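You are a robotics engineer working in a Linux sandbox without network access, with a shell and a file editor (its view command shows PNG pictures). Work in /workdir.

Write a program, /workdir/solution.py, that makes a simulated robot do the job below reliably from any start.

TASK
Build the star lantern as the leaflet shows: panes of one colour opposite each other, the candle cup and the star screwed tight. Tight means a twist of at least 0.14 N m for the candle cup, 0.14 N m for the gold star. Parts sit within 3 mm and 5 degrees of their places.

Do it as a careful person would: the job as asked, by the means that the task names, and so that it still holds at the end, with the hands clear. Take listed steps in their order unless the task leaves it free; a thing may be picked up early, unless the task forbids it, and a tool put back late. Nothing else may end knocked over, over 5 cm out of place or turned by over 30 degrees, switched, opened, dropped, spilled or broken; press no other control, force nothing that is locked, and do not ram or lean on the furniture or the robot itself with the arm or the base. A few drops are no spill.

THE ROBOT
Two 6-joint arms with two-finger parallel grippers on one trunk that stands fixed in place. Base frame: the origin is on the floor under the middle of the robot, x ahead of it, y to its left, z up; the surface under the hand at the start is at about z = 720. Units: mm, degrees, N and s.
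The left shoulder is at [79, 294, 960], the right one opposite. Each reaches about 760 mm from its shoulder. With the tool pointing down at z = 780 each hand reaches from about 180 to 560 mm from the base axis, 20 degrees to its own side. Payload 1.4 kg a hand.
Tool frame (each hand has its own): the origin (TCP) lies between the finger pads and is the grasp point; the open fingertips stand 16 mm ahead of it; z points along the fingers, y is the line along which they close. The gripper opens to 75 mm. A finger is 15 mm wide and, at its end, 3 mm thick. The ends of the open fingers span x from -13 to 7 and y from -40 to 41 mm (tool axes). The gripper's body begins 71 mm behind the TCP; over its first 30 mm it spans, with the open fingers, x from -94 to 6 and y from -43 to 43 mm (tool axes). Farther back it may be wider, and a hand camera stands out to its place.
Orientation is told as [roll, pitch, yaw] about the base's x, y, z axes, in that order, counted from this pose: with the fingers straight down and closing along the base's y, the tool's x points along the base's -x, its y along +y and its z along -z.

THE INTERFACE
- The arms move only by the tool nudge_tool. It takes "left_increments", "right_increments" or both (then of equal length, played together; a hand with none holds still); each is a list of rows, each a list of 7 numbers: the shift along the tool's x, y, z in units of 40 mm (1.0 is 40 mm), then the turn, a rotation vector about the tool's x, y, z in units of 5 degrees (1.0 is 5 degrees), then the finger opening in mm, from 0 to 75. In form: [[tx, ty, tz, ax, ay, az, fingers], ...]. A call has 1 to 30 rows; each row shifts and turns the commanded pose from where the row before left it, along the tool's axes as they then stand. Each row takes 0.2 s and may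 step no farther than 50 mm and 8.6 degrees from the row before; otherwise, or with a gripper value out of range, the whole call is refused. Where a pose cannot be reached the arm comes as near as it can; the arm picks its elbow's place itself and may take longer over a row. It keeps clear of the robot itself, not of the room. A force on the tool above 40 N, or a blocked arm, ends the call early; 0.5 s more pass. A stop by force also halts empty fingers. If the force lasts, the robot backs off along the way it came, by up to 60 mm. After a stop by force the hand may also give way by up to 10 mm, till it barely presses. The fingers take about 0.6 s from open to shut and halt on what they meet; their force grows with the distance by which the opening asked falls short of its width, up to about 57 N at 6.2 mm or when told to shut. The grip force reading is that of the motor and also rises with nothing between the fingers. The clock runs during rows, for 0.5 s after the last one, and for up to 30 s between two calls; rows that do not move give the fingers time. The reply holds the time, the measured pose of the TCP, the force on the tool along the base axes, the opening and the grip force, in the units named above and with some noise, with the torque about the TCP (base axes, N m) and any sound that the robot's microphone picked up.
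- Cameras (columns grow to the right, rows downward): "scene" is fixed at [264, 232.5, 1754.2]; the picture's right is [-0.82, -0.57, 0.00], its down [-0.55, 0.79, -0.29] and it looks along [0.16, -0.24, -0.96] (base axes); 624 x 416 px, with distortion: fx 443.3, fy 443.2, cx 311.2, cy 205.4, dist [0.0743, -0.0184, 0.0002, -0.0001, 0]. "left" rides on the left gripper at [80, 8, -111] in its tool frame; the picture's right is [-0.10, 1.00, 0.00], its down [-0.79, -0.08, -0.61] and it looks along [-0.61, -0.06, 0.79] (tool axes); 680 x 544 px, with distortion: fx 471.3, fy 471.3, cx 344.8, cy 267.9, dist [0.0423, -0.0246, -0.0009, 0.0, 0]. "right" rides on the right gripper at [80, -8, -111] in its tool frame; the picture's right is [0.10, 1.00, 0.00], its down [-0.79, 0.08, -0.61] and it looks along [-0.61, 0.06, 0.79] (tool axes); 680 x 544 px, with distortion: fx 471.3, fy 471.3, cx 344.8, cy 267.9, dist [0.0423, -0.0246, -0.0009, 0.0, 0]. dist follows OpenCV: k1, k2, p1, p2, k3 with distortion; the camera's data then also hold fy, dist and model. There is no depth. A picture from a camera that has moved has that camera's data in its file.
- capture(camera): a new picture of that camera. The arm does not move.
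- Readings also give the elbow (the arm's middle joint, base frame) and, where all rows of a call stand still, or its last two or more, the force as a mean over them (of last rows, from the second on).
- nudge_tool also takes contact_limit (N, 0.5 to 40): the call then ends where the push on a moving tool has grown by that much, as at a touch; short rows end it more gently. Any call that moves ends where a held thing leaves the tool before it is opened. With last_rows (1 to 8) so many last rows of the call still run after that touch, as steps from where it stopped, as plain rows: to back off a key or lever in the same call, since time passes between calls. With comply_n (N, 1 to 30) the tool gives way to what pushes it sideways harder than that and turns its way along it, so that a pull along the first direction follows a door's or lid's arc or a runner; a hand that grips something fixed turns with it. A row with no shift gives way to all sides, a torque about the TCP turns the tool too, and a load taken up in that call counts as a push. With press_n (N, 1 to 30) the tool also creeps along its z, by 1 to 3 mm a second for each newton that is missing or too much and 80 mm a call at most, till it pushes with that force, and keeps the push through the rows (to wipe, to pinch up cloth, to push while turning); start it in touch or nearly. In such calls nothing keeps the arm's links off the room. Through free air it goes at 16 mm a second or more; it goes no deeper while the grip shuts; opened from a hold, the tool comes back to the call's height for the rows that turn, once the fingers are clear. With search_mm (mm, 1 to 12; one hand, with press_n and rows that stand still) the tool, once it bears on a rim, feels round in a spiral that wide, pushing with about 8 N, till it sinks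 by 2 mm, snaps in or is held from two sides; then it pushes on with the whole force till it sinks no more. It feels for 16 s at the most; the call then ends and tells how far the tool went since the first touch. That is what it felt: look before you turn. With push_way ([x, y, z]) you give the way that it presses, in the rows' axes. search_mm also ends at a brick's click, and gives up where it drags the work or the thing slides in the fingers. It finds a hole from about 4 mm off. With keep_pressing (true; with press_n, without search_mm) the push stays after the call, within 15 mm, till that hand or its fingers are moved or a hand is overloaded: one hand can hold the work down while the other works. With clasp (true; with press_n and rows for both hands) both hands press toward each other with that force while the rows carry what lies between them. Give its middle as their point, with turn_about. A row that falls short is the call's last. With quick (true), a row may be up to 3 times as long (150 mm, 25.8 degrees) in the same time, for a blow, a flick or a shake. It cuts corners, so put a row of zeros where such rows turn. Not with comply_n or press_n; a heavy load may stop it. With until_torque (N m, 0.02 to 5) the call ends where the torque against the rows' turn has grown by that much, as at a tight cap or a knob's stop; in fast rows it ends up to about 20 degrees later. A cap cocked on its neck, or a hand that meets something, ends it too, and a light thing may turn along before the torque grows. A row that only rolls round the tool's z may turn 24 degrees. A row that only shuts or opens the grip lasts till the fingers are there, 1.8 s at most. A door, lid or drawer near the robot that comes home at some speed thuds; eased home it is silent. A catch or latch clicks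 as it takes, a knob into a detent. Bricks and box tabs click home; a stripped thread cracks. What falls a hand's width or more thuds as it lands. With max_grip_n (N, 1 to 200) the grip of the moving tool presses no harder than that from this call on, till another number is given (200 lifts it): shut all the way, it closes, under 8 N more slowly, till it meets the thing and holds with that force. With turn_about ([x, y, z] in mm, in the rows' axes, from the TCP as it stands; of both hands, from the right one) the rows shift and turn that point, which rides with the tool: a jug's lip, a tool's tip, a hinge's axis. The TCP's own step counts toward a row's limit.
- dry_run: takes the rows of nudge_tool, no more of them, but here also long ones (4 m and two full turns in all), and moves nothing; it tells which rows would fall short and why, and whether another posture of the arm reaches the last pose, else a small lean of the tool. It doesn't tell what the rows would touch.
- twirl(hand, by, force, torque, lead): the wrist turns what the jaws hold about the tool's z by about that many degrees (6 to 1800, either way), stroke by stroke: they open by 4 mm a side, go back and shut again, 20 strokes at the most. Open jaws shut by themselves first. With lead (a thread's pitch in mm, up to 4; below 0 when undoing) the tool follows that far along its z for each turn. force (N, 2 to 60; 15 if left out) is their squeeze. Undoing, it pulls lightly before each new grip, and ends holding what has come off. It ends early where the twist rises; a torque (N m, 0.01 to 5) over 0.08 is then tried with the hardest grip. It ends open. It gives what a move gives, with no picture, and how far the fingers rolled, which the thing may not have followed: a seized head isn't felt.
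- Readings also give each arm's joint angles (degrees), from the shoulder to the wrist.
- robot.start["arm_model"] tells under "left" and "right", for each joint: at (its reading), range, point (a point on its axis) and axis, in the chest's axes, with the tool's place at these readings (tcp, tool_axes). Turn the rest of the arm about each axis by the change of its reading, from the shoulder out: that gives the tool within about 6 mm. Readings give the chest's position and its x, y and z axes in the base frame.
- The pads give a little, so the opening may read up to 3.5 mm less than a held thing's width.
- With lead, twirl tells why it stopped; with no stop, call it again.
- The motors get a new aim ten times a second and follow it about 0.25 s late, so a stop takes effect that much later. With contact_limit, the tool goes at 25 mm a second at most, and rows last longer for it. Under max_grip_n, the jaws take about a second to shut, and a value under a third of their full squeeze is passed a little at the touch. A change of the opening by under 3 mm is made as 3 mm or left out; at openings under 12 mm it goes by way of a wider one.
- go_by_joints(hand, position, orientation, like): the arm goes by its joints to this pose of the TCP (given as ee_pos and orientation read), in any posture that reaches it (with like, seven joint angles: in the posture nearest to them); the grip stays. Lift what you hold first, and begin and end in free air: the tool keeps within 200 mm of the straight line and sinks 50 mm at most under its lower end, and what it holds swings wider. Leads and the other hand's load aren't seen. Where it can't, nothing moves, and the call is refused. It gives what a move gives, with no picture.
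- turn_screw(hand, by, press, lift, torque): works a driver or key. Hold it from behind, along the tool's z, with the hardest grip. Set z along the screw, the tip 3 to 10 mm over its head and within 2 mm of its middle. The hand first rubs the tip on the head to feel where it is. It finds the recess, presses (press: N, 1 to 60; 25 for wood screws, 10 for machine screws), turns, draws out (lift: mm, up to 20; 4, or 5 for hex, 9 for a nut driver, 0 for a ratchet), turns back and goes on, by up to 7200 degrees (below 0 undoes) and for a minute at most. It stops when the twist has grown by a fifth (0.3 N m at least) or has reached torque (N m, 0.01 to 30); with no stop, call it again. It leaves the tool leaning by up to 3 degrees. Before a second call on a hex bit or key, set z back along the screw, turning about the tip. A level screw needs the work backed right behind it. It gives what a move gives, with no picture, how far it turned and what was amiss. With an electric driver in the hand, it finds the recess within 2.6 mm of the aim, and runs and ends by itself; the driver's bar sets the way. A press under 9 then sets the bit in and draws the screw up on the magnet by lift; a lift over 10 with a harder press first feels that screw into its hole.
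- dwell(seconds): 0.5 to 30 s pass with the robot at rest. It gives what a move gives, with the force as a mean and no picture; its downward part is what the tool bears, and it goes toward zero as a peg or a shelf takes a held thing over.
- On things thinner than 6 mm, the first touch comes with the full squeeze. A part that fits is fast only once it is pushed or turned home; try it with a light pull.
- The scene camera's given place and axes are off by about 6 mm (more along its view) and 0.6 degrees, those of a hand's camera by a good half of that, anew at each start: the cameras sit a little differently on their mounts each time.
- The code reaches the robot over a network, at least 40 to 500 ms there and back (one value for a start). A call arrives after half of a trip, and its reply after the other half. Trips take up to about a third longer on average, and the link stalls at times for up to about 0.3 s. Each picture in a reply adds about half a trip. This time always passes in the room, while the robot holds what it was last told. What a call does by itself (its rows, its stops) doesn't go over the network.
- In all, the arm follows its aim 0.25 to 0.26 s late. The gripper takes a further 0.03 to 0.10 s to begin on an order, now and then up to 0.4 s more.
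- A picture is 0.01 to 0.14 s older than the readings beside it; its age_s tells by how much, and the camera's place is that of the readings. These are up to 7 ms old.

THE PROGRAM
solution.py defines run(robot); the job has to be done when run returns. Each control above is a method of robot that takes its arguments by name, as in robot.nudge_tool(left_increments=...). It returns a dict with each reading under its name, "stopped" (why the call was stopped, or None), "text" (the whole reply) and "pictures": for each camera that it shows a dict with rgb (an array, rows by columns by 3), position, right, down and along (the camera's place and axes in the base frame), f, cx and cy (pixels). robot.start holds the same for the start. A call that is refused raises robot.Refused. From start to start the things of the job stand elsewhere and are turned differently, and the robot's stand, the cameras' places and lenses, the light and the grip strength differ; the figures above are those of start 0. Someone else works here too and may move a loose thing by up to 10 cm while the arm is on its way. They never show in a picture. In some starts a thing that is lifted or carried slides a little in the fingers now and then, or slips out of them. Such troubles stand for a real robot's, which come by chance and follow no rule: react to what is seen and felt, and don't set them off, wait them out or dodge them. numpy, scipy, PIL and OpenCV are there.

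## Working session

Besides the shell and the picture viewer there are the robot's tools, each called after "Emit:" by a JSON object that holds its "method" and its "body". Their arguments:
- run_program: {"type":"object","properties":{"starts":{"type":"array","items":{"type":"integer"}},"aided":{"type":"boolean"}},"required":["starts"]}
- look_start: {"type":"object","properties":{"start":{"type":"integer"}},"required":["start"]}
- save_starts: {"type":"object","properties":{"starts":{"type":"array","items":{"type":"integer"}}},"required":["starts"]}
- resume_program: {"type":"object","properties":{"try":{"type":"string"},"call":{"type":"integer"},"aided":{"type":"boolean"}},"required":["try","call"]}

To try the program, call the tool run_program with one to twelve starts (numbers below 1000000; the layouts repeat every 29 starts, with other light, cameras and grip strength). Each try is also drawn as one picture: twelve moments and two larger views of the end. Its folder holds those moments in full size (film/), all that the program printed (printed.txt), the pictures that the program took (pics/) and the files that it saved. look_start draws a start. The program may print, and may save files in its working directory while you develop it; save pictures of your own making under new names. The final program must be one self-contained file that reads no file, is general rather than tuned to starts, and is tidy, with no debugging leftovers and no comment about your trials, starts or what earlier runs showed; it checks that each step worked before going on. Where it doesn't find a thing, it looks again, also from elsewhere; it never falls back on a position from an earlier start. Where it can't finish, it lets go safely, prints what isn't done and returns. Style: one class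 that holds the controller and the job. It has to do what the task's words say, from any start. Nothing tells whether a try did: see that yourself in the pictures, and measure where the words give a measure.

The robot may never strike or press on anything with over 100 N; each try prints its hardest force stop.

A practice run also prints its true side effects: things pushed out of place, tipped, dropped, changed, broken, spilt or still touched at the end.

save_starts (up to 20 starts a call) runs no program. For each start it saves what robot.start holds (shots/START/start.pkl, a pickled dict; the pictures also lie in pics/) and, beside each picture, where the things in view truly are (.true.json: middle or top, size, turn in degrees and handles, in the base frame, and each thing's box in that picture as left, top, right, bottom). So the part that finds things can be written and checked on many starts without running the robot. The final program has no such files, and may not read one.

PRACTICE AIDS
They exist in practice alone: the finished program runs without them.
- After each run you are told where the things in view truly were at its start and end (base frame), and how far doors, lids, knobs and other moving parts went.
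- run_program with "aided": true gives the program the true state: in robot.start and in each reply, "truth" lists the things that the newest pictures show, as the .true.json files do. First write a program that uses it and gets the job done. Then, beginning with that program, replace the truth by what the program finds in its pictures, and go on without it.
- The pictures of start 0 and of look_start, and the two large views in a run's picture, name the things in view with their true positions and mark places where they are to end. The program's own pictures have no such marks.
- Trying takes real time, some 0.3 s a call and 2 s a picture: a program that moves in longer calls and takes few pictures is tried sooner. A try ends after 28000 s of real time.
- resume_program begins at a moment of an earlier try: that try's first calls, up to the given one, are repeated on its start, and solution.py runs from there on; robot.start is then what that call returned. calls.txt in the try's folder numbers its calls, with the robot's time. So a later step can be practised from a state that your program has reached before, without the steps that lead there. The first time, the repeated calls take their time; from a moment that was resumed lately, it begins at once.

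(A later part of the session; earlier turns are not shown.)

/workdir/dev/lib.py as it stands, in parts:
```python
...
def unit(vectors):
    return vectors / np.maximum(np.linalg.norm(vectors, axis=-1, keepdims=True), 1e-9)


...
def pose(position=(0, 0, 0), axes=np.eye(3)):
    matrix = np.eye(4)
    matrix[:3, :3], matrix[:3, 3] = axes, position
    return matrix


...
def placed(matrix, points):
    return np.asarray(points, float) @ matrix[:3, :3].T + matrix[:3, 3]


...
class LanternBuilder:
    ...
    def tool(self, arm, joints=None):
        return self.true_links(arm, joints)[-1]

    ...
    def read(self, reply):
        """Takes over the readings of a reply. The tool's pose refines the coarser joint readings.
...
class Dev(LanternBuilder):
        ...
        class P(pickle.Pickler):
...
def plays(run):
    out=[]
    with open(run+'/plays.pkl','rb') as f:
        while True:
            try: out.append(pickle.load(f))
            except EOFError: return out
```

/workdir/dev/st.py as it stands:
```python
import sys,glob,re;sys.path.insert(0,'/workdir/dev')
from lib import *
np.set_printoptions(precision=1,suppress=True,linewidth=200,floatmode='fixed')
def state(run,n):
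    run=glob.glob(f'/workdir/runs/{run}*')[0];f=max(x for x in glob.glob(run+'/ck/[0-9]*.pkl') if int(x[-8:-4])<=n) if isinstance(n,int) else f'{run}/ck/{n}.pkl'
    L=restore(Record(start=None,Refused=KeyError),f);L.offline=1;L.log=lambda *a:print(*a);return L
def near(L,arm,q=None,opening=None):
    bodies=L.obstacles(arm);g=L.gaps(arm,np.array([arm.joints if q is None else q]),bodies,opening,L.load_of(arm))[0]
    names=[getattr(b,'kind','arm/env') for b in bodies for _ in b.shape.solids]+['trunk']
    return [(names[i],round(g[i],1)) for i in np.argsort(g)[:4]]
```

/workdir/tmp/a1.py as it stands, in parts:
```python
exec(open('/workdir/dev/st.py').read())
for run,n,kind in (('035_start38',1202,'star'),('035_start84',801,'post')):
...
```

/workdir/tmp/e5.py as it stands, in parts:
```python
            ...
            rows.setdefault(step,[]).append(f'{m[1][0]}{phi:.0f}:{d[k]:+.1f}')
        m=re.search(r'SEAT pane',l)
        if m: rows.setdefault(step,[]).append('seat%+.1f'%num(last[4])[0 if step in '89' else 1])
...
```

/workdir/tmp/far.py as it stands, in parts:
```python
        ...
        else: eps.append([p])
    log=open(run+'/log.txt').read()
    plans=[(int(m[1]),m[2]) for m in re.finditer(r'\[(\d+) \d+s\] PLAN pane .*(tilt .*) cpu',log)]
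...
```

View /workdir/tmp/m.png

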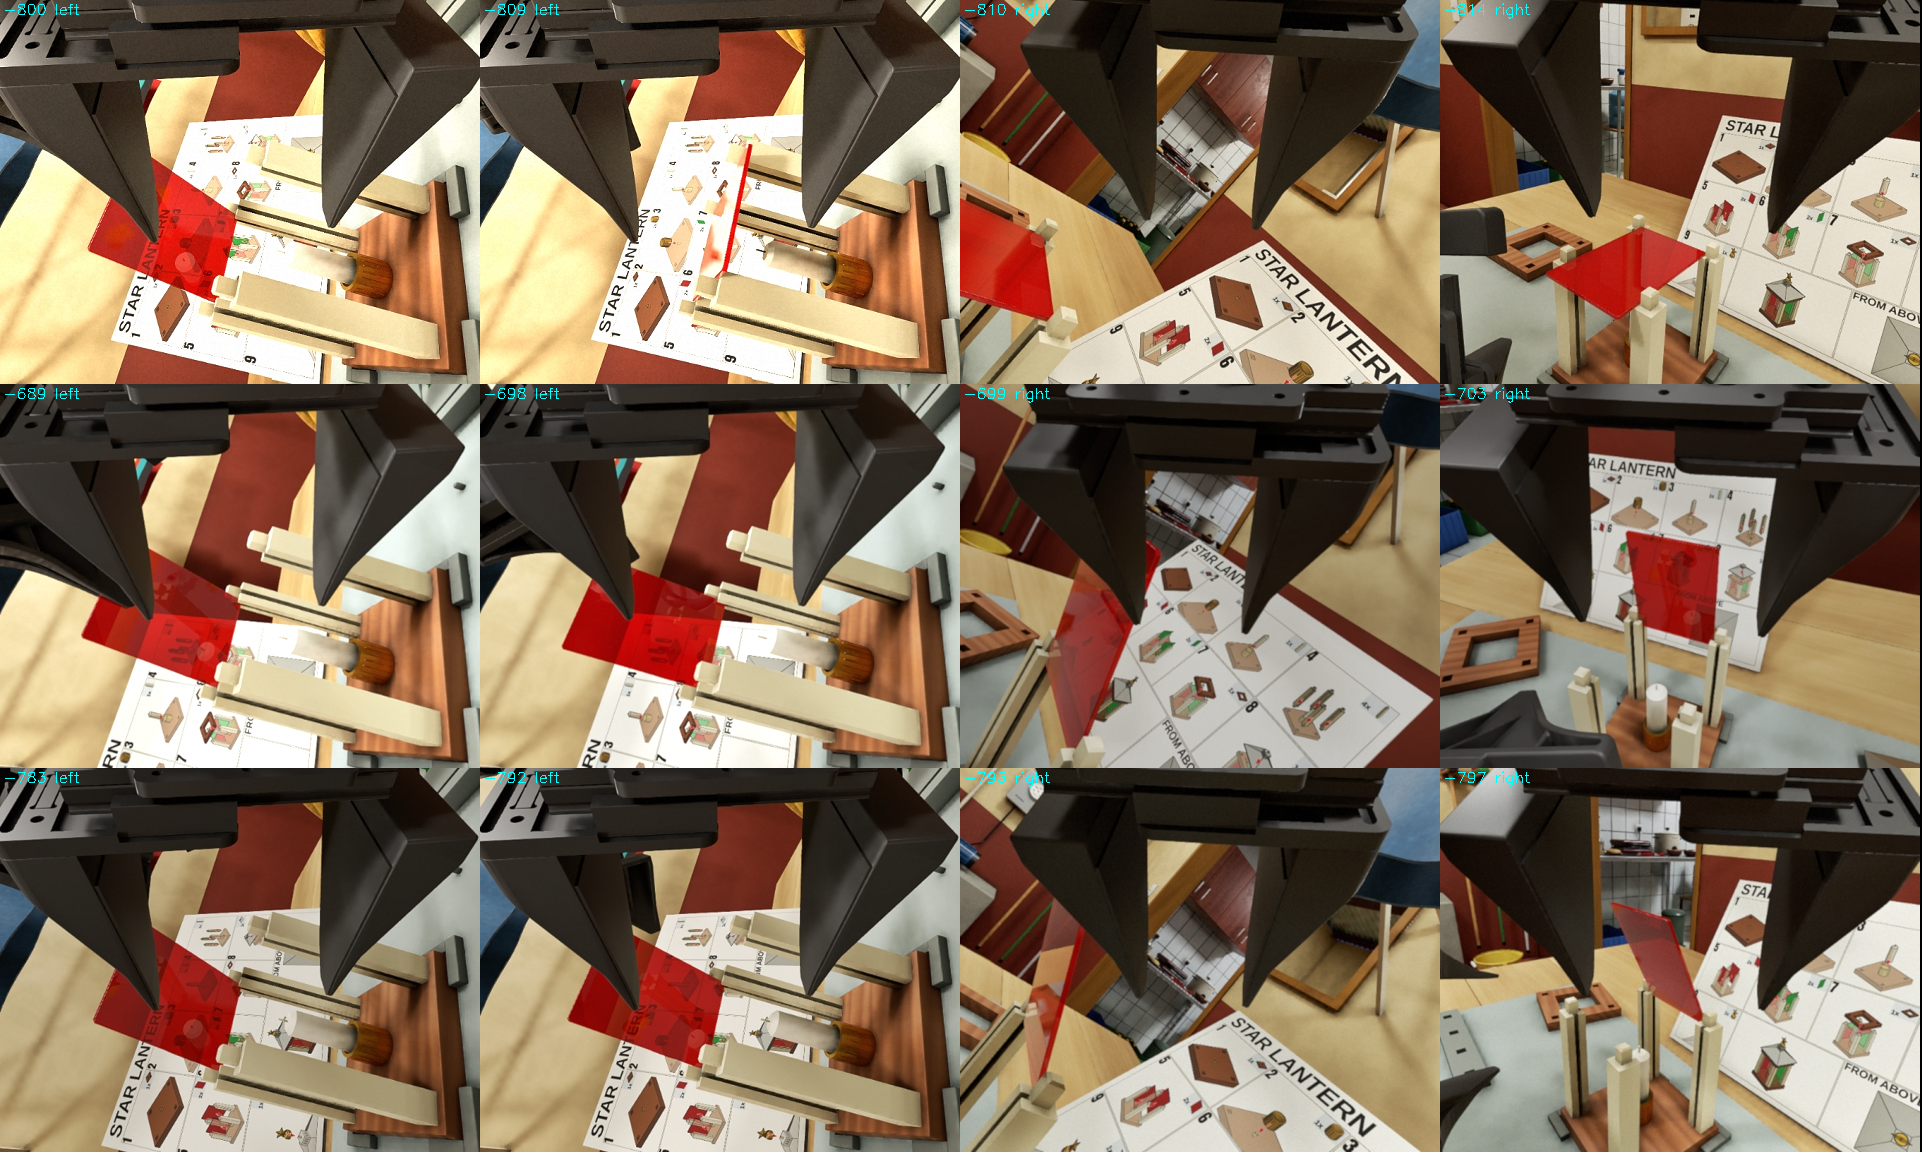

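```bash
cd /workdir; cat > tmp/a3.py <<'E'
exec(open('/workdir/dev/st.py').read())
for run in sorted(glob.glob('/workdir/runs/037*')):
    log=open(run+'/log.txt').read();part=log[log.index('STEP 8'):];part=part[:part.index('SEAT pane')]
    plan=re.findall(r'PLAN pane.*',part)[-1];n=int(re.findall(r'\[(\d+) \d+s\] GROOVED True',part)[-1])
    true=re.findall(r'measure pane.*true (.*)',part)[-1]
    L=state(os.path.basename(run),n+7);  # first capture after tip-up
    L=state(os.path.basename(run),n);arm=[a for a in L.arms if a.held][0];pane=arm.held;P=[p for p in plays(run) if n<=p['n']<n+8 and p['arm']==arm.name]
    print(run[-3:],plan[16:70],'|',true)
    foot=pane.pose[:3,3];out=-unit(pane.pose[:3,2]*(1,1,0));tool=L.tool(arm);side=-np.sign(tool[:3,1]@out);al=pane.pose[:3,0]
    print('    lean %.1f'%np.degrees(np.arccos(pane.pose[2,2])),'q',arm.joints,'tool z',tool[:3,2].round(2))
    s=''
    for p in P:
        t=L.tool(arm,p['q1']);tips=placed(t,[(x,side*p['w']/2,14) for x in (8.5,-3)])-foot;k=(tips@out).argmax()
        s+=' [w%.0f ang%.0f al%.0f z%.0f]'%(p['w'],np.degrees(np.arctan2(-tips[k]@out-1.5,tips[k][2])),tips[k]@al,tips[k][2])
    print('   ',s);print('    qend',P[-2]['q1'])
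E
python tmp/a3.py
```

```text
100 4.0 grip [  0.   0. 110.] tilt 60 berth h128 lean32 cp | [ 1.9 -0.5  1.4] t0 y89.0
    lean 32.8 q [ 15.0  43.8 -21.8 -68.9  50.5  69.3] tool z [ 0.3  0.9 -0.4]
     [w2 ang31 al8 z83] [w14 ang30 al0 z74] [w22 ang24 al-10 z71] [w32 ang16 al-24 z69] [w44 ang8 al-41 z67] [w44 ang1 al-54 z68] [w44 ang1 al-54 z68] [w44 ang-0 al-54 z91]
    qend [ 15.1  41.9 -14.1 -89.4  17.6  44.3]
104 4.0 grip [  0.   0. 110.] tilt 60 berth h128 lean28 cp | [ 0.3 -0.3  0.3] t0 y90.0
    lean 28.4 q [ 11.5  39.5 -18.9 -65.8  51.7  76.2] tool z [ 0.2  0.9 -0.5]
     [w2 ang26 al9 z83] [w14 ang26 al3 z74] [w22 ang21 al-4 z71] [w32 ang13 al-15 z69] [w44 ang5 al-26 z67] [w44 ang-0 al-34 z67] [w44 ang-1 al-34 z67] [w44 ang1 al-34 z86]
    qend [ 11.5  37.2  -9.7 -90.0  26.8  50.4]
108 3.92 grip [-15.   0. 110.] tilt 55 berth h128 lean32 c | [-29.5   0.2 117.9] t29 y91.0
    lean 32.8 q [ 14.2  43.5 -23.8 -62.7  47.5  73.0] tool z [ 0.3  0.8 -0.5]
     [w2 ang32 al-8 z81] [w14 ang30 al-19 z74] [w22 ang25 al-32 z71] [w32 ang21 al-50 z59] [w44 ang8 al-62 z68] [w44 ang4 al-65 z83] [w44 ang4 al-65 z83] [w44 ang2 al-65 z112]
    qend [ 14.2  40.7 -16.3 -82.4  14.7  45.9]
109 4.0 grip [  0.   0. 110.] tilt 60 berth h128 lean32 cp | [ 0.6 -1.4 -0.1] t0 y89.0
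    lean 32.6 q [ 16.0  43.8 -21.8 -68.8  47.9  66.6] tool z [ 0.3  0.9 -0.4]
     [w2 ang33 al5 z81] [w14 ang31 al-3 z72] [w22 ang25 al-14 z69] [w32 ang17 al-27 z66] [w44 ang6 al-44 z67] [w44 ang-1 al-55 z65] [w44 ang-1 al-55 z66] [w44 ang-1 al-55 z88]
    qend [ 16.0  42.5 -15.3 -87.6  15.1  42.1]
112 2.89 grip [-15.   0. 118.] tilt 60 berth h128 lean36 c | [-28.3  -0.7 119.8] t26 y91.0
    lean 35.9 q [ 17.7  49.4 -30.7 -75.0  49.7  69.4] tool z [ 0.3  0.9 -0.4]
     [w2 ang35 al-8 z86] [w14 ang32 al-18 z78] [w22 ang26 al-32 z73] [w32 ang15 al-50 z74] [w44 ang6 al-74 z69] [w44 ang10 al-79 z63] [w44 ang10 al-79 z63] [w44 ang7 al-78 z80]
    qend [ 17.7  47.8 -23.4 -91.1  14.1  47.0]
115 3.81 grip [  0.   0. 110.] tilt 45 berth h128 lean28 c | [ -9.4  -0.3 118.2] t10 y90.0
    lean 27.8 q [  7.3  39.8 -25.8 -49.2  43.2  78.4] tool z [ 0.3  0.7 -0.6]
     [w2 ang26 al4 z84] [w14 ang26 al-6 z74] [w22 ang20 al-19 z73] [w32 ang13 al-30 z78] [w44 ang10 al-45 z76] [w44 ang10 al-46 z77] [w44 ang10 al-46 z77] [w44 ang8 al-46 z96]
    qend [  7.3  36.1 -15.8 -70.9  15.0  45.5]
116 3.9 grip [ 15.   0. 110.] tilt 60 berth h128 lean20 cp | [ 0.2 -0.8 -0. ] t0 y89.0
    lean 20.4 q [ 24.4  40.4 -22.7 -68.9  43.9  55.5] tool z [ 0.2  0.9 -0.5]
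     [w2 ang19 al18 z93] [w14 ang19 al15 z85] [w22 ang16 al12 z83] [w32 ang9 al6 z83] [w44 ang3 al1 z81] [w44 ang-1 al-3 z81] [w44 ang-1 al-3 z81] [w44 ang-1 al-3 z100]
    qend [ 24.4  39.0 -16.7 -84.1  24.3  37.4]
119 .0 grip [  0.   0. 110.] tilt 60 berth h128 lean20 cpu | [ 1.1 -0.1  0.5] t0 y-91.0
    lean 19.6 q [-13.1  37.8 -19.2 -58.1 -54.8 -67.5] tool z [ 0.2 -0.9 -0.5]
     [w2 ang18 al4 z91] [w14 ang17 al-1 z84] [w22 ang14 al-4 z82] [w32 ang10 al-9 z80] [w44 ang4 al-14 z80] [w44 ang0 al-18 z79] [w44 ang0 al-18 z79] [w44 ang0 al-18 z100]
    qend [-13.1  34.7  -9.6 -81.5 -36.9 -43.8]
t33 4.0 grip [  0.   0. 110.] tilt 60 berth h128 lean28 cp | [ 0.  -0.4  0.1] t0 y90.0
    lean 29.0 q [  9.9  40.1 -19.7 -64.7  54.8  73.9] tool z [ 0.2  0.9 -0.4]
     [w2 ang27 al9 z85] [w14 ang26 al3 z78] [w22 ang21 al-4 z75] [w32 ang15 al-15 z72] [w44 ang7 al-28 z69] [w44 ang1 al-37 z70] [w44 ang1 al-37 z70] [w44 ang0 al-36 z92]
    qend [  9.9  37.2  -9.6 -90.1  28.8  46.8]
t39 2.72 grip [-15.   0. 118.] tilt 50 berth h128 lean36 c | [-64.3   0.4  65.8] t90 y89.0
    lean 36.8 q [ 10.7  46.5 -30.5 -59.5  43.5  81.0] tool z [ 0.4  0.8 -0.5]
     [w2 ang36 al-8 z84] [w14 ang35 al-23 z75] [w22 ang28 al-43 z73] [w32 ang17 al-71 z77] [w44 ang20 al-72 z75] [w44 ang20 al-72 z75] [w44 ang20 al-72 z75] [w44 ang15 al-71 z99]
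    qend [ 10.7  43.8 -22.0 -78.7  11.2  53.5]
t67 3.89 grip [  0.   0. 110.] tilt 45 berth h128 lean16 c | [ 1.3 -1.4  0.4] t0 y90.0
    lean 16.3 q [ 27.8  36.3 -24.4 -50.7  31.9  53.5] tool z [ 0.2  0.7 -0.7]
     [w2 ang16 al4 z89] [w14 ang14 al1 z83] [w22 ang12 al-4 z82] [w32 ang7 al-2 z87] [w44 ang3 al-8 z86] [w44 ang-1 al-11 z90] [w44 ang-1 al-11 z90] [w44 ang-1 al-11 z109]
    qend [ 27.8  33.9 -18.1 -64.9  11.4  28.4]
t84 3.93 grip [  0.   0. 110.] tilt 50 berth h128 lean28 c | [-0.6  0.   0.4] t0 y89.0
    lean 28.4 q [  7.2  39.6 -24.1 -51.6  46.0  83.1] tool z [ 0.3  0.8 -0.6]
     [w2 ang27 al3 z85] [w14 ang25 al-6 z78] [w22 ang20 al-17 z75] [w32 ang13 al-33 z74] [w44 ang6 al-46 z76] [w44 ang6 al-48 z76] [w44 ang5 al-48 z77] [w44 ang4 al-48 z95]
    qend [  7.2  35.7 -12.9 -76.6  16.8  49.9]
```

```bash
cd /workdir; awk '/STEP 14/{p=1} p' runs/037_start109/log.txt | head -90 | cut -c1-165
```

```text
[1057 2085s] STEP 14 the gold star cpu 188 MB 196
[1057 2085s] PLAN star right 2.81 grip [-1.29 -4.83 17.  ] tilt 90 berth h0 lean0 cpu 2
[1061 2096s] look right sure 0.82 148 chg [ 0.09 -0.83 -1.41  0.2   0.23 -0.28] cpu 0.3
[1061 2096s]   measure star 0.68 157 chg [ 0.08  0.47 -0.24  0.29  0.6  -0.23] vague 4.12 true [ 0.2 -0.5 -3.1] t105 y177.0
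[1064 2101s]   trim True 0 [ 0.76  0.28 -0.84  0.21 -0.13 -0.39] -> [ 0.76  0.28 -0.84  0.21 -0.13 -0.39]
[1067 2104s]   grasp 0.72 134 chg [ 1.22 -0.1  -0.23  0.15  0.63  0.53] w 24.2
[1067 2104s] TOOK star 24.2 50.3
[1071 2118s] look right fair 0.75 85 chg [-0.82 -1.27  2.47 -0.29 -0.11 -0.41] cpu 0.3
[1071 2118s]   measure star 0.7 134 chg [ 0.7  -1.06  1.88 -0.74 -3.1  -0.18] vague 4.77 true [-0.4 -0.6  1.6] t1 y89.0
[1073 2126s]   watch left True [-143.17  276.02  108.61]  cpu 0.4
[1074 2126s] look left sure 0.69 218 chg [-0.01  1.12 -0.48 -0.12  0.08 -0.07] cpu 0.3
[1075 2126s] look right fair 0.7 84 chg [-0.44 -0.57  1.85 -0.25 -0.09 -0.26] cpu 0.3
[1075 2126s]   measure star 0.67 159 chg [ 2.23 -1.13  2.8  -0.72 -3.44 -0.08] vague 2.7 true [-1.8 -0.4  1.8] t1 y89.0
[1075 2126s]   line 5 [ 2.41 -3.09 24.   -0.65 -3.34 -0.76]
[1081 2136s]   trim True 4 [ 1.41 -0.23  3.49  0.11 -0.26 -0.2 ] -> [ 0.27 -0.18 -0.89  0.92  0.4  -0.45]
[1082 2136s] look left sure 0.78 169 chg [-0.07  0.32 -0.01 -0.08  0.   -0.  ] cpu 0.3
[1083 2136s] look right sure 0.74 154 chg [-0.32 -0.74  1.01 -0.28 -0.08 -0.2 ] cpu 0.4
[1083 2136s]   measure star 0.66 158 chg [ 1.34  0.43 -1.14  0.06 -0.57  0.15] vague 1.54 true [-1.9 -0.   0.6] t2 y90.0
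[1083 2136s]    obs [ 0.59 -0.55  6.09 -0.86 -1.45  0.32] base [ 1.16  0.01 -1.19] [0.01 0.15 0.21] sc [(0.0, 0), (0.8, 274)]
[1083 2136s]   line 5 [ 0.62 -0.45  5.97 -0.86 -1.46  0.31]
[1085 2145s]   watch left True [-357.32  228.23  151.22]  cpu 0.5
[1086 2145s] look left sure 0.79 148 chg [ 0.37  0.32  0.5  -0.1  -0.23  0.04] cpu 0.3
[1087 2145s] look right sure 0.76 154 chg [-0.32  0.06  0.32 -0.02 -0.08 -0.06] cpu 0.3
[1087 2145s]   measure star 0.66 134 chg [-0.72  0.04 -0.15  0.06  0.05 -0.18] vague 1.88 true [-1.2 -0.1  1.6] t2 y90.0
[1087 2145s]    obs [-0.05 -0.36  5.97 -0.78 -1.43  0.13] base [ 1.07  0.1  -1.1 ] [0.03 0.12 0.03] sc [(0.0, 0), (0.81, 224)]
[1087 2145s]   line 5 [-0.32 -0.21  5.83 -0.78 -1.43  0.21]
[1091 2152s]   trim True 2 [-0.42 -0.51 -0.96  0.26  0.01  0.  ] -> [ 0.17  0.13  0.38  0.88 -0.5  -0.03]
[1092 2152s] look left sure 0.81 159 chg [ 0.13  0.61  0.43 -0.04 -0.07 -0.07] cpu 0.4
[1093 2152s] look right sure 0.75 158 chg [-0.45  0.49 -0.1  -0.08 -0.01  0.06] cpu 0.3
[1093 2152s]   measure star 0.64 133 chg [-0.74  1.01 -0.63  0.04  0.02 -0.1 ] vague 2.01 true [-0.9  0.4  1.1] t3 y90.0
[1093 2152s]    obs [-0.36  0.37  4.38 -0.64  0.04  0.03] base [ 1.08 -0.06 -1.06] [ 0.06  0.13 -0.08] sc [(0.0, 0), (0.8, 231)]
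[1093 2152s]   line 5 [-0.43  0.69  4.27 -0.64  0.04  0.11]
[1095 2155s]   trim True 1 [ 0.32 -0.83  0.61  0.92 -0.41 -0.14] -> [ 0.15  0.1  -1.02  0.66  0.03  0.32]
[1096 2155s] look left sure 0.82 156 chg [ 0.1   0.35  0.32 -0.05 -0.03 -0.06] cpu 0.3
[1097 2155s] look right sure 0.73 156 chg [-0.09  0.06  0.23  0.04 -0.07 -0.02] cpu 0.3
[1097 2155s]   measure star 0.66 133 chg [-0.67  0.77 -0.39  0.09  0.07 -0.04] vague 1.96 true [-0.9 -0.3  1.1] t3 y89.0
[1097 2155s]    obs [-0.18 -0.46  6.22 -0.31 -0.38 -0.3 ] base [ 1.1  -0.2  -1.07] [ 0.05  0.12 -0.16] sc [(0.0, 0), (0.79, 228)]
[1097 2155s]   line 5 [-0.13 -0.3   6.21 -0.31 -0.38 -0.22]
[1099 2165s]   off SWUNG2 [ 0.39 -0.34 -6.05 -0.99  0.43 -0.31] F [-4.6 -4.6  3. ] aim-q [ 0.    2.08  0.11  0.23  0.1  -0.06] w 24.2
[1100 2165s] look left sure 0.8 132 chg [ 0.45  0.56  0.3   0.02 -0.04 -0.11] cpu 0.3
[1101 2165s] look right sure 0.77 161 chg [ 0.26 -0.08  0.81  0.02 -0.03 -0.05] cpu 0.4
[1101 2165s]   measure star 0.7 118 chg [-0.67 -0.02 -0.3   0.07 -0.   -0.25] vague 5.01 true [-1.1  0.3  1.3] t3 y89.0
[1101 2165s]    obs [-0.33 -0.19 -5.97 -0.92  0.39 -0.55] base [ 1.01 -0.22 -1.02] [0.04 0.08 0.03] sc [(0.0, 0), (0.84, 220)]
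[1101 2165s]   off IN True [-0.33 -0.19 -5.97 -0.92  0.39 -0.55] F [-4.6 -4.6  3. ] aim-q [ 0.    2.08  0.11  0.23  0.1  -0.06] w 24.2
[1102 2169s]   off LOWERED True [ 0.62  0.64  3.19  0.19 -0.67 -0.24] F [ 0.6  0.1 -0.4] aim-q [-0.1  -0.08  0.22  0.82  0.39 -0.37] w 24.2
[1103 2170s]   off LETGO [ 0.07  0.46 -7.44 -0.12 -0.48  0.06] F [ 0.1 -0.5  6.9] aim-q [ 0.    3.2   2.17  4.59  0.81 -0.43] w 24.2
[1109 2177s] look left fair 0.82 110 chg [ 0.15  0.05 -0.05 -0.02 -0.   -0.01] cpu 0.3
[1110 2177s] look right sure 0.82 141 chg [ 0.38 -1.38  0.44 -0.14 -0.02 -0.44] cpu 0.3
[1110 2177s]   measure star 0.62 153 chg [-0.19 -0.07 -0.85 -0.17 -0.31  0.54] vague 3.33 true [-1.6 -0.5  1.2] t0 y90.0
[1110 2177s]   sits True 0.62 153 [(0.86, 194)]
[1110 2177s] SEAT star 0.62 [ 1.05 -0.19  3.34 -0.17 -0.31  0.38]
[1115 2195s] CHECKPOINT step15 1115
[1115 2195s] STEP 15 screwing the star tight cpu 201 MB 196
[1120 2212s]   watch right True [-176.39 -344.     51.44]  cpu 0.2
[1121 2212s] look left sure 0.7 146 chg [-0.28 -0.47  0.98 -0.14 -0.26 -0.06] cpu 0.3
[1122 2212s] look right sure 0.65 271 chg [ 0.6   1.06 -0.5   0.38  0.02 -0.05] cpu 0.4
[1122 2212s]   measure star 0.72 208 chg [ 0.04  0.01  0.23 -0.12 -0.14  0.78] vague 1.12 true [-1.5 -0.6  1. ] t0 y90.0
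[1125 2218s]   trim True 0 [-0.85 -1.12 -0.52  0.39  0.13  0.1 ] -> [-0.85 -1.12 -0.52  0.39  0.13  0.1 ]
[1140 2255s] look left sure 0.77 169 chg [-0.51  1.2   0.84 -0.1  -0.1   0.4 ] cpu 0.4
[1141 2255s] look right sure 0.66 292 chg [ 0.01  0.65 -0.14  0.   -0.01  0.04] cpu 0.4
[1141 2255s]   measure star 0.57 179 chg [-0.21 -0.14 -1.42 -0.09 -0.58  4.95] vague 1.18 true [ 1.  -0.4  1.4] t0 y-7.0
[1144 2260s]   trim True 2 [-0.26 -0.37 -4.62  0.16  0.3  -0.31] -> [ 1.27 -0.44  0.34 -0.13 -0.62 -0.01]
[1153 2287s] look left sure 0.81 172 chg [ 0.24  0.76  0.57 -0.12 -0.03  0.33] cpu 0.4
[1154 2287s] look right sure 0.7 284 chg [ 0.77  0.05 -0.18  0.05 -0.1   0.09] cpu 0.4
[1154 2287s]   measure star 0.64 203 chg [0.13 0.29 1.13 0.3  0.7  0.33] vague 1.13 true [-0.5 -0.6  0.3] t0 y-105.0
[1155 2290s]   trim True 0 [-0.72 -0.47 -1.5   0.08  0.18 -0.34] -> [-0.72 -0.47 -1.5   0.08  0.18 -0.34]
[1164 2318s]   trim True 0 [ 0.47 -0.53 -0.07 -0.18  0.05  0.15] -> [ 0.47 -0.53 -0.07 -0.18  0.05  0.15]
[1173 2345s] look left sure 0.76 171 chg [ 0.24  0.36  0.83 -0.14  0.08 -0.03] cpu 0.4
[1174 2345s] look right sure 0.6 289 chg [ 0.68 -0.65 -0.07  0.05 -0.11  0.03] cpu 0.3
[1174 2345s]   measure star 0.58 195 chg [-0.18 -0.27 -0.35 -0.    0.06  2.24] vague 1.14 true [-1.3 -0.3 -0.4] t0 y58.0
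[1177 2350s]   trim True 2 [-0.67 -0.05 -2.19  0.16  0.28  0.12] -> [ 0.48 -0.68  0.59  0.32 -0.17 -0.04]
[1186 2377s] look left sure 0.79 171 chg [ 0.7   1.13  0.61 -0.08 -0.05  0.18] cpu 0.3
[1187 2377s] look right sure 0.75 288 chg [ 0.14 -0.01  0.07  0.03  0.08  0.  ] cpu 0.3
[1187 2377s]   measure star 0.65 199 chg [-0.36  0.44 -0.42  0.39  0.06  1.27] vague 1.17 true [-1.  -0.6  0.1] t0 y-41.0
[1189 2381s]   trim True 1 [ 0.66 -0.15 -2.68 -0.07  0.01  0.02] -> [ 0.99 -0.09  0.12  0.36  0.01 -0.1 ]
[1198 2407s] look left sure 0.75 166 chg [-0.19  0.26  0.39  0.   -0.16  0.33] cpu 0.2
[1199 2407s] look right sure 0.71 284 chg [-0.21  0.34  0.42  0.    0.09 -0.06] cpu 0.3
[1199 2407s]   measure star 0.32 182 chg [ 0.07  0.28 -0.42  0.13  0.23  2.17] vague 1.15 true [-1.2 -0.8  0.5] t0 y-123.0
[1200 2407s] look left sure 0.74 166 chg [ 0.11  0.21  0.17 -0.19 -0.08 -0.  ] cpu 0.2
[1201 2407s] look right sure 0.77 282 chg [-0.16  0.14  0.34 -0.    0.05 -0.02] cpu 0.3
[1201 2407s]   measure star 0.36 199 chg [ 0.12  0.59 -0.89  0.77  0.02 -0.97] vague 1.57 true [-1.3 -0.7  1. ] t0 y-123.0
[1201 2407s]   sits False 0.36 199 [(0.83, 311)]
[1201 2407s]   watch left False [-120.03  -27.27  -77.94]  cpu 3.9
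[1202 2407s] look left sure 0.79 168 chg [ 0.15  0.14  0.6  -0.11 -0.03 -0.06] cpu 0.2
[1202 2407s]   measure star 0.29 189 chg [-0.46 -0.03 -0.62 -0.02 -0.11 -0.17] vague 2.91 true [-0.6 -0.3  0.8] t0 y-123.0
[1202 2407s]   sits False 0.29 189 [(0.81, 168)]
[1204 2418s]   watch right True [-178.08 -343.17   49.9 ]  cpu 0.2
[1205 2418s] look right sure 0.73 182 chg [ 0.75 -0.24 -0.08  0.   -0.22  0.03] cpu 0.3
[1205 2418s]   measure star 0.61 9 chg [ 0.33 -0.22 -0.69  0.02  0.05 -0.01] vague 6.32 true [-1.  -0.   1.2] t0 y-123.0
[1205 2418s]   sits False 0.61 9 [(0.75, 140)]
```

```bash
cd /workdir; for s in 67 100 119; do echo == $s; grep -B7 "REPORT" runs/037_start$s/log.txt | cut -c1-200; done; echo; grep -B12 -A12 "candle is not to be" runs/037_start116/log.txt | cut -c1-150; grep "find candle\|measure candle" runs/037_start116/log.txt | head -40 | cut -c1-150
```

```text
== 67
[987 1896s] look left sure 0.68 490 chg [ 0.61 -0.45 -0.42 -0.08  0.05 -0.01] cpu 0.4
[987 1896s]   measure pane 0.81 195 chg [-0.03 -0.73 -0.87 -0.09  0.02 -0.14] vague 2.54 true [-2.1 -0.6  0.8] t2 y90.0
[987 1896s]    obs [ 2.41 -0.43 15.91  0.73 -1.66 -0.07] base [-0.4  -0.48 -0.53] [-0.01 -0.15 -0.42] [-0.2   0.37 -1.06] sc [(0.51, 6), (0.6, 67), (0.65, 119)]
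[987 1896s]   line 19 [ 2.67 -0.35 15.92  0.73 -1.66 -0.05]
[990 1908s]   watch left True [  7.33 211.85  28.13] head cpu 1.5
[991 1908s] look left UNSURE 0.43 526 chg [0. 0. 0. 0. 0. 0.] cpu 0.5
[991 1908s]   measure pane 0.81 141 chg [-1.49  0.25  0.18  0.06  0.15  0.2 ] vague 1.18 true [-1.9  0.3  0.2] t2 y90.0
[991 1908s] REPORT Setback: the post is not as it was left
--
[1028 1977s]   trim True 0 [ 0.02  0.39 -1.25  0.03 -0.02 -0.03] -> [ 0.02  0.39 -1.25  0.03 -0.02 -0.03]
[1029 1979s]   off LOWERED True [-1.01 -0.82  0.15 -0.06  0.21 -0.05] F [0.9 0.6 0.2] aim-q [ 0.05  0.06 -0.02 -0.25 -0.04  0.02] w 2.1
[1032 1990s]   watch left True [-240.79   78.65   90.44] head cpu 1.0
[1033 1990s] look left fair 0.46 229 chg [ 0.44  0.63  0.43  0.1  -0.05  0.16] cpu 0.4
[1033 1990s]   measure post 0.65 158 chg [-0.02 -0.33  0.09 -3.76  0.19  0.15] vague 0.37 true [-0.4 -1.3  1.1] t4 y90.0
[1033 1990s]   measure post 0.75 98 chg [-0.19 -0.36 -0.06  0.09 -0.06  0.12] vague 0.48 true [ 0.  -1.   0.3] t0 y178.0
[1033 1990s] GROOVED False [0.18, 0.75]
[1037 2001s] REPORT Setback: the pane has missed its grooves
== 100
[924 1960s]   trim True 0 [-0.26  0.74  1.06  0.21 -0.3  -0.  ] -> [-0.26  0.74  1.06  0.21 -0.3  -0.  ]
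[925 1962s]   off LOWERED True [-0.16 -1.08 -1.2  -0.09  0.14  0.  ] F [3.  2.2 0.1] aim-q [ 0.09 -0.05 -0.07 -0.02 -0.08 -0.04] w 1.9
[928 1974s]   watch left True [-53.23 249.59  86.95] head cpu 3.2
[929 1974s] look left fair 0.48 278 chg [-0.1   0.92  0.55 -0.14  0.22  0.3 ] cpu 0.4
[929 1974s]   measure post 0.68 136 chg [ 0.14  0.08 -0.16 -0.23  0.05 -0.02] vague 0.46 true [ 0.6 -0.4  0. ] t0 y0.0
[929 1974s]   measure post 0.61 133 chg [ 0.26 -0.01  0.31  0.22 -2.07  0.02] vague 0.45 true [ 0.4 -0.2 -0.3] t178 y180.0
[929 1974s] GROOVED False [0.7, 0.61]
[933 1985s] REPORT Setback: the pane has missed its grooves
--
[989 2083s]   trim True 2 [ 1.2  -1.1   2.68  0.12 -0.49 -0.26] -> [-0.77 -0.46  1.15  0.05 -0.02  0.16]
[990 2085s]   off LOWERED True [-1.3   0.7  -2.48 -0.04  0.29  0.18] F [ 1.6  1.8 -1.4] aim-q [-0.05 -0.18 -0.   -0.12 -0.18  0.08] w 1.9
[993 2095s]   watch left True [-54.54 250.26  88.81] head cpu 1.2
[994 2095s] look left UNSURE 0.42 536 chg [0. 0. 0. 0. 0. 0.] cpu 1.3
[994 2095s]   measure post 0.64 110 chg [ 0.04 -0.03  0.09  0.21  0.45 -0.14] vague 0.48 true [ 0.3  0.5 -0.2] t0 y-2.0
[994 2095s]   measure post 0.7 168 chg [ 0.28 -0.01  0.3   0.19 -4.17  0.38] vague 0.42 true [0.4 0.4 0.8] t176 y180.0
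[994 2095s] GROOVED False [0.53, 0.7]
[998 2107s] REPORT Setback: the pane has missed its grooves
== 119
[670 1312s]   trim True 0 [-0.7   0.22 -0.39  0.11  0.02  0.11] -> [-0.7   0.22 -0.39  0.11  0.02  0.11]
[671 1314s]   off LOWERED True [ 0.23 -0.64  2.45 -0.04 -0.13 -0.1 ] F [-5.8 -2.5 -1.3] aim-q [ 0.02  0.39 -0.09 -0.25  0.13 -0.06] w 2.0
[674 1327s]   watch left True [-242.09   79.21   89.6 ] head cpu 1.5
[675 1327s] look left sure 0.61 316 chg [ 0.15 -0.5   2.3   0.04 -0.36  0.11] cpu 0.3
[675 1327s]   measure post 0.7 158 chg [-0.02 -0.15  0.19 -1.45 -0.07  0.68] vague 0.34 true [ 0.1 -0.6 -0. ] t2 y90.0
[675 1327s]   measure post 0.75 138 chg [-0.24 -0.48  0.02  0.58  0.21  0.23] vague 0.39 true [-0.3  0.5  0. ] t0 y-180.0
[675 1327s] GROOVED False [0.32, 0.75]
[679 1336s] REPORT Setback: the pane has missed its grooves
--
[746 1431s]   trim True 0 [-0.25  0.55 -1.3   0.14  0.09 -0.12] -> [-0.25  0.55 -1.3   0.14  0.09 -0.12]
[747 1433s]   off LOWERED True [ 0.22 -0.62  0.08 -0.13  0.03  0.09] F [ 0.5  0.5 -0.5] aim-q [ 0.04 -0.07  0.3  -0.55 -0.06 -0.28] w 2.0
[750 1446s]   watch left True [-192.87   62.16   69.88] head cpu 1.3
[751 1446s] look left sure 0.53 181 chg [ 1.77  0.11  1.68 -0.14 -0.29  0.49] cpu 0.3
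[751 1446s]   measure post 0.59 168 chg [-0.02  0.17  0.17 -2.02 -0.23  0.54] vague 0.34 true [-0.5 -0.5  0.1] t2 y90.0
[751 1446s]   measure post 0.7 133 chg [-0.08 -0.31 -0.02  0.22  0.19  0.12] vague 0.39 true [-1.1  0.   0. ] t0 y180.0
[751 1446s] GROOVED False [0.2, 0.7]
[755 1455s] REPORT Setback: the pane has missed its grooves

[361 833s]   watch left True [ 14.6    8.09 299.8 ]  cpu 0.6
[362 833s] look left sure 0.84 206 chg [-0.23 -2.28 -2.13 -0.12  0.26 -0.29] cpu 0.3
[362 833s]   find candle left False 0 true None
[364 841s]   watch right True [-12.27  -7.47 298.68]  cpu 0.8
[365 841s] look right sure 0.68 188 chg [ 0.58 -0.77 -0.18 -0.03  0.1  -0.24] cpu 0.3
[365 841s]   find candle right False 0 true None
[367 850s]   watch left True [ 64.17  85.6  345.94]  cpu 1.0
[368 850s] look left sure 0.73 174 chg [-0.81 -0.59 -0.73 -0.39  0.22  0.07] cpu 0.3
[368 850s]   find candle left False 0 true None
[370 856s]   watch right True [-206.56  -68.82  207.02]  cpu 0.3
[371 856s] look right sure 0.74 410 chg [ 1.88 -0.86  0.79  0.26 -0.25  0.35] cpu 0.3
[371 856s]   find candle right False 0 true None
[371 856s] REPORT Setback: the candle is not to be found
[378 876s]   find candle scene False 0 true None
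[379 876s]   find candle scene False 0 true None
[382 888s]   watch right True [-15.91   0.41 300.15]  cpu 0.9
[383 888s] look right sure 0.71 319 chg [-0.42 -1.09 -0.67 -0.34  0.07  0.03] cpu 0.3
[383 888s]   find candle right True 0.42 true [55.6 11.7 25. ] t0 y-8.0
[385 900s]   watch right True [-37.26 -49.5  203.85]  cpu 1.1
[386 900s] look right sure 0.64 213 chg [ 1.13 -0.78 -1.08  0.06 -0.19 -0.12] cpu 0.3
[386 900s]   measure candle 0.09 95 chg [ 0.09 -0.44 -0.   -0.    0.    0.25] vague 2.43 true [55.6 12.2 25. ] t0 y-8.0
[386 900s]   measure candle 0.09 95 chg [ 1.29 -0.42 -0.04 -0.03  0.    1.22] vague 3.61 true [55.  12.2 25. ] t0 y-8.0
[386 900s]   measure candle 0.09 91 chg [ 0.01 -0.04 -0.74 -1.62  0.24 -0.43] vague 34.05 true [55.3 11.8 26.7] t0 y-8.0
[386 900s]   find candle right False 0 true None
[389 911s]   watch left True [-60.13 276.5  171.54]  cpu 0.5
[8 16s]   find candle scene False 0 true None
[73 196s]   find candle scene False 0 true None
[74 196s]   find candle scene False 0 true None
[78 207s]   find candle right True 0.41 true [55.4 10.7 25. ] t0 y-8.0
[81 217s]   measure candle 0.11 96 chg [-0.07 -0.45 -0.01 -0.01 -0.    0.27] vague 1.28 true [55.7 11.1 25. ] t0 y-8.0
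[81 217s]   measure candle 0.11 96 chg [ 0.06 -0.41 -0.08 -0.08 -0.    0.35] vague 3.33 true [55.6 11.1 25.1] t0 y-8.0
[81 217s]   measure candle 0.11 95 chg [ 0.46  0.07 -0.52 -1.65 -0.08  0.33] vague 28.12 true [55.2 10.6 26.5] t0 y-8.0
[81 217s]   find candle right False 0 true None
[84 226s]   measure candle 0.09 45 chg [-0.28 -0.49  0.01  0.01  0.    0.84] vague 7.04 true [56.2 11.2 24.9] t0 y-8.0
[84 226s]   measure candle 0.11 43 chg [ 0.61 -4.07  0.11  0.07  0.    1.3 ] vague 28.92 true [55.6 14.8 24.8] t0 y-8.0
[84 226s]   measure candle 0.09 44 chg [-0.36  0.73 -0.02  2.13  0.01  1.42] vague 54.43 true [56.7 10.  23.6] t0 y-8.0
[84 226s]   find candle left False 0 true None
[87 234s]   find candle right True 0.42 true [-98.1 112.2  25. ] t0 y-8.0
[90 240s]   measure candle 0.26 64 chg [ 1.36  0.63  0.01  0.   -0.   -1.27] vague 0.65 true [-98.7 111.6  25. ] t0 y-8.0
[90 240s]   measure candle 0.26 64 chg [ 1.53  0.64  0.08 -0.01  0.   -1.47] vague 2.6 true [-98.7 111.6  24.9] t0 y-8.0
[90 240s]   measure candle 0.75 45 chg [25.55 10.82  3.68  6.57  0.08  0.29] vague 32.61 true [-123.9  101.2   25.4] t0 y-8.0
[322 729s]   measure candle 0.22 58 chg [ 0.48  0.77  0.03 -0.07  0.   -1.34] vague 0.87 true [-123.5  100.5   25.4] t0 y-8.0
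[322 729s]   measure candle 0.32 60 chg [ 1.02  0.94  0.35 -0.63  0.02 -2.25] vague 2.31 true [-123.5  100.3   24.7] t0 y-8.0
[322 729s]   measure candle 0.48 40 chg [-0.42  0.71  2.16 -3.31  0.01 -0.31] vague 6.91 true [-123.3  100.7   21.2] t0 y-8.0
[322 729s]   find candle right False 0 true None
[327 742s]   measure candle 0.2 22 chg [ 0.28 -1.4   0.03 -0.   -0.    0.4 ] vague 3.02 true [-124.4  102.6   25.4] t0 y-8.0
[327 742s]   measure candle 0.22 22 chg [ 0.08 -1.76  0.03 -0.02 -0.    2.1 ] vague 14.35 true [-125.3  103.    25.4] t0 y-8.0
[327 742s]   measure candle 0.26 28 chg [ 0.1  -0.65  0.63 -4.03  0.16 -1.2 ] vague 18.08 true [-123.2  102.1   22.3] t0 y-8.0
[327 742s]   find candle left False 0 true None
[333 760s]   find candle scene False 0 true None
[334 760s]   find candle scene False 0 true None
[338 772s]   find candle right True 0.45 true [55.6  9.9 24.9] t0 y-8.0
[341 781s]   measure candle 0.11 95 chg [ 0.22  0.69 -0.01 -0.01 -0.    0.55] vague 1.41 true [55.7  9.2 24.9] t0 y-8.0
[341 781s]   measure candle 0.11 95 chg [ 0.1   0.43 -0.17 -0.13 -0.    0.42] vague 3.82 true [55.7  9.4 25.2] t0 y-8.0
[341 781s]   measure candle 0.12 93 chg [ 0.73  0.85 -0.16 -2.12 -0.05  0.66] vague 31.01 true [55.2  9.  26.4] t0 y-8.0
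[341 781s]   find candle right False 0 true None
[344 791s]   measure candle 0.09 43 chg [ 0.45  0.57 -0.01 -0.01  0.   -0.86] vague 4.76 true [54.6  9.3 24.9] t0 y-8.0
[344 791s]   measure candle 0.11 41 chg [ 1.7  -1.7   0.04 -0.04 -0.    2.05] vague 13.72 true [55.1 11.6 24.9] t0 y-8.0
[344 791s]   measure candle 0.1 41 chg [ 2.72  1.15 -0.06 -1.46 -0.01  3.7 ] vague 39.99 true [55.2  8.8 25.9] t0 y-8.0
[344 791s]   find candle left False 0 true None
[347 799s]   find candle right True 0.41 true [-98.4 113.8  25.1] t0 y-8.0
[350 805s]   measure candle 0.26 64 chg [ 0.98  0.52 -0.    0.   -0.   -0.76] vague 0.67 true [-98.9 113.3  25.2] t0 y-8.0
[350 805s]   measure candle 0.27 64 chg [ 0.99  0.52 -0.01 -0.01  0.   -0.85] vague 2.53 true [-98.8 113.3  25.2] t0 y-8.0
[350 805s]   measure candle 0.27 64 chg [ 1.    0.45 -0.31 -1.39 -0.05 -1.02] vague 18.77 true [-98.7 113.4  24.6] t0 y-8.0
[350 805s]   find candle right False 0 true None
```

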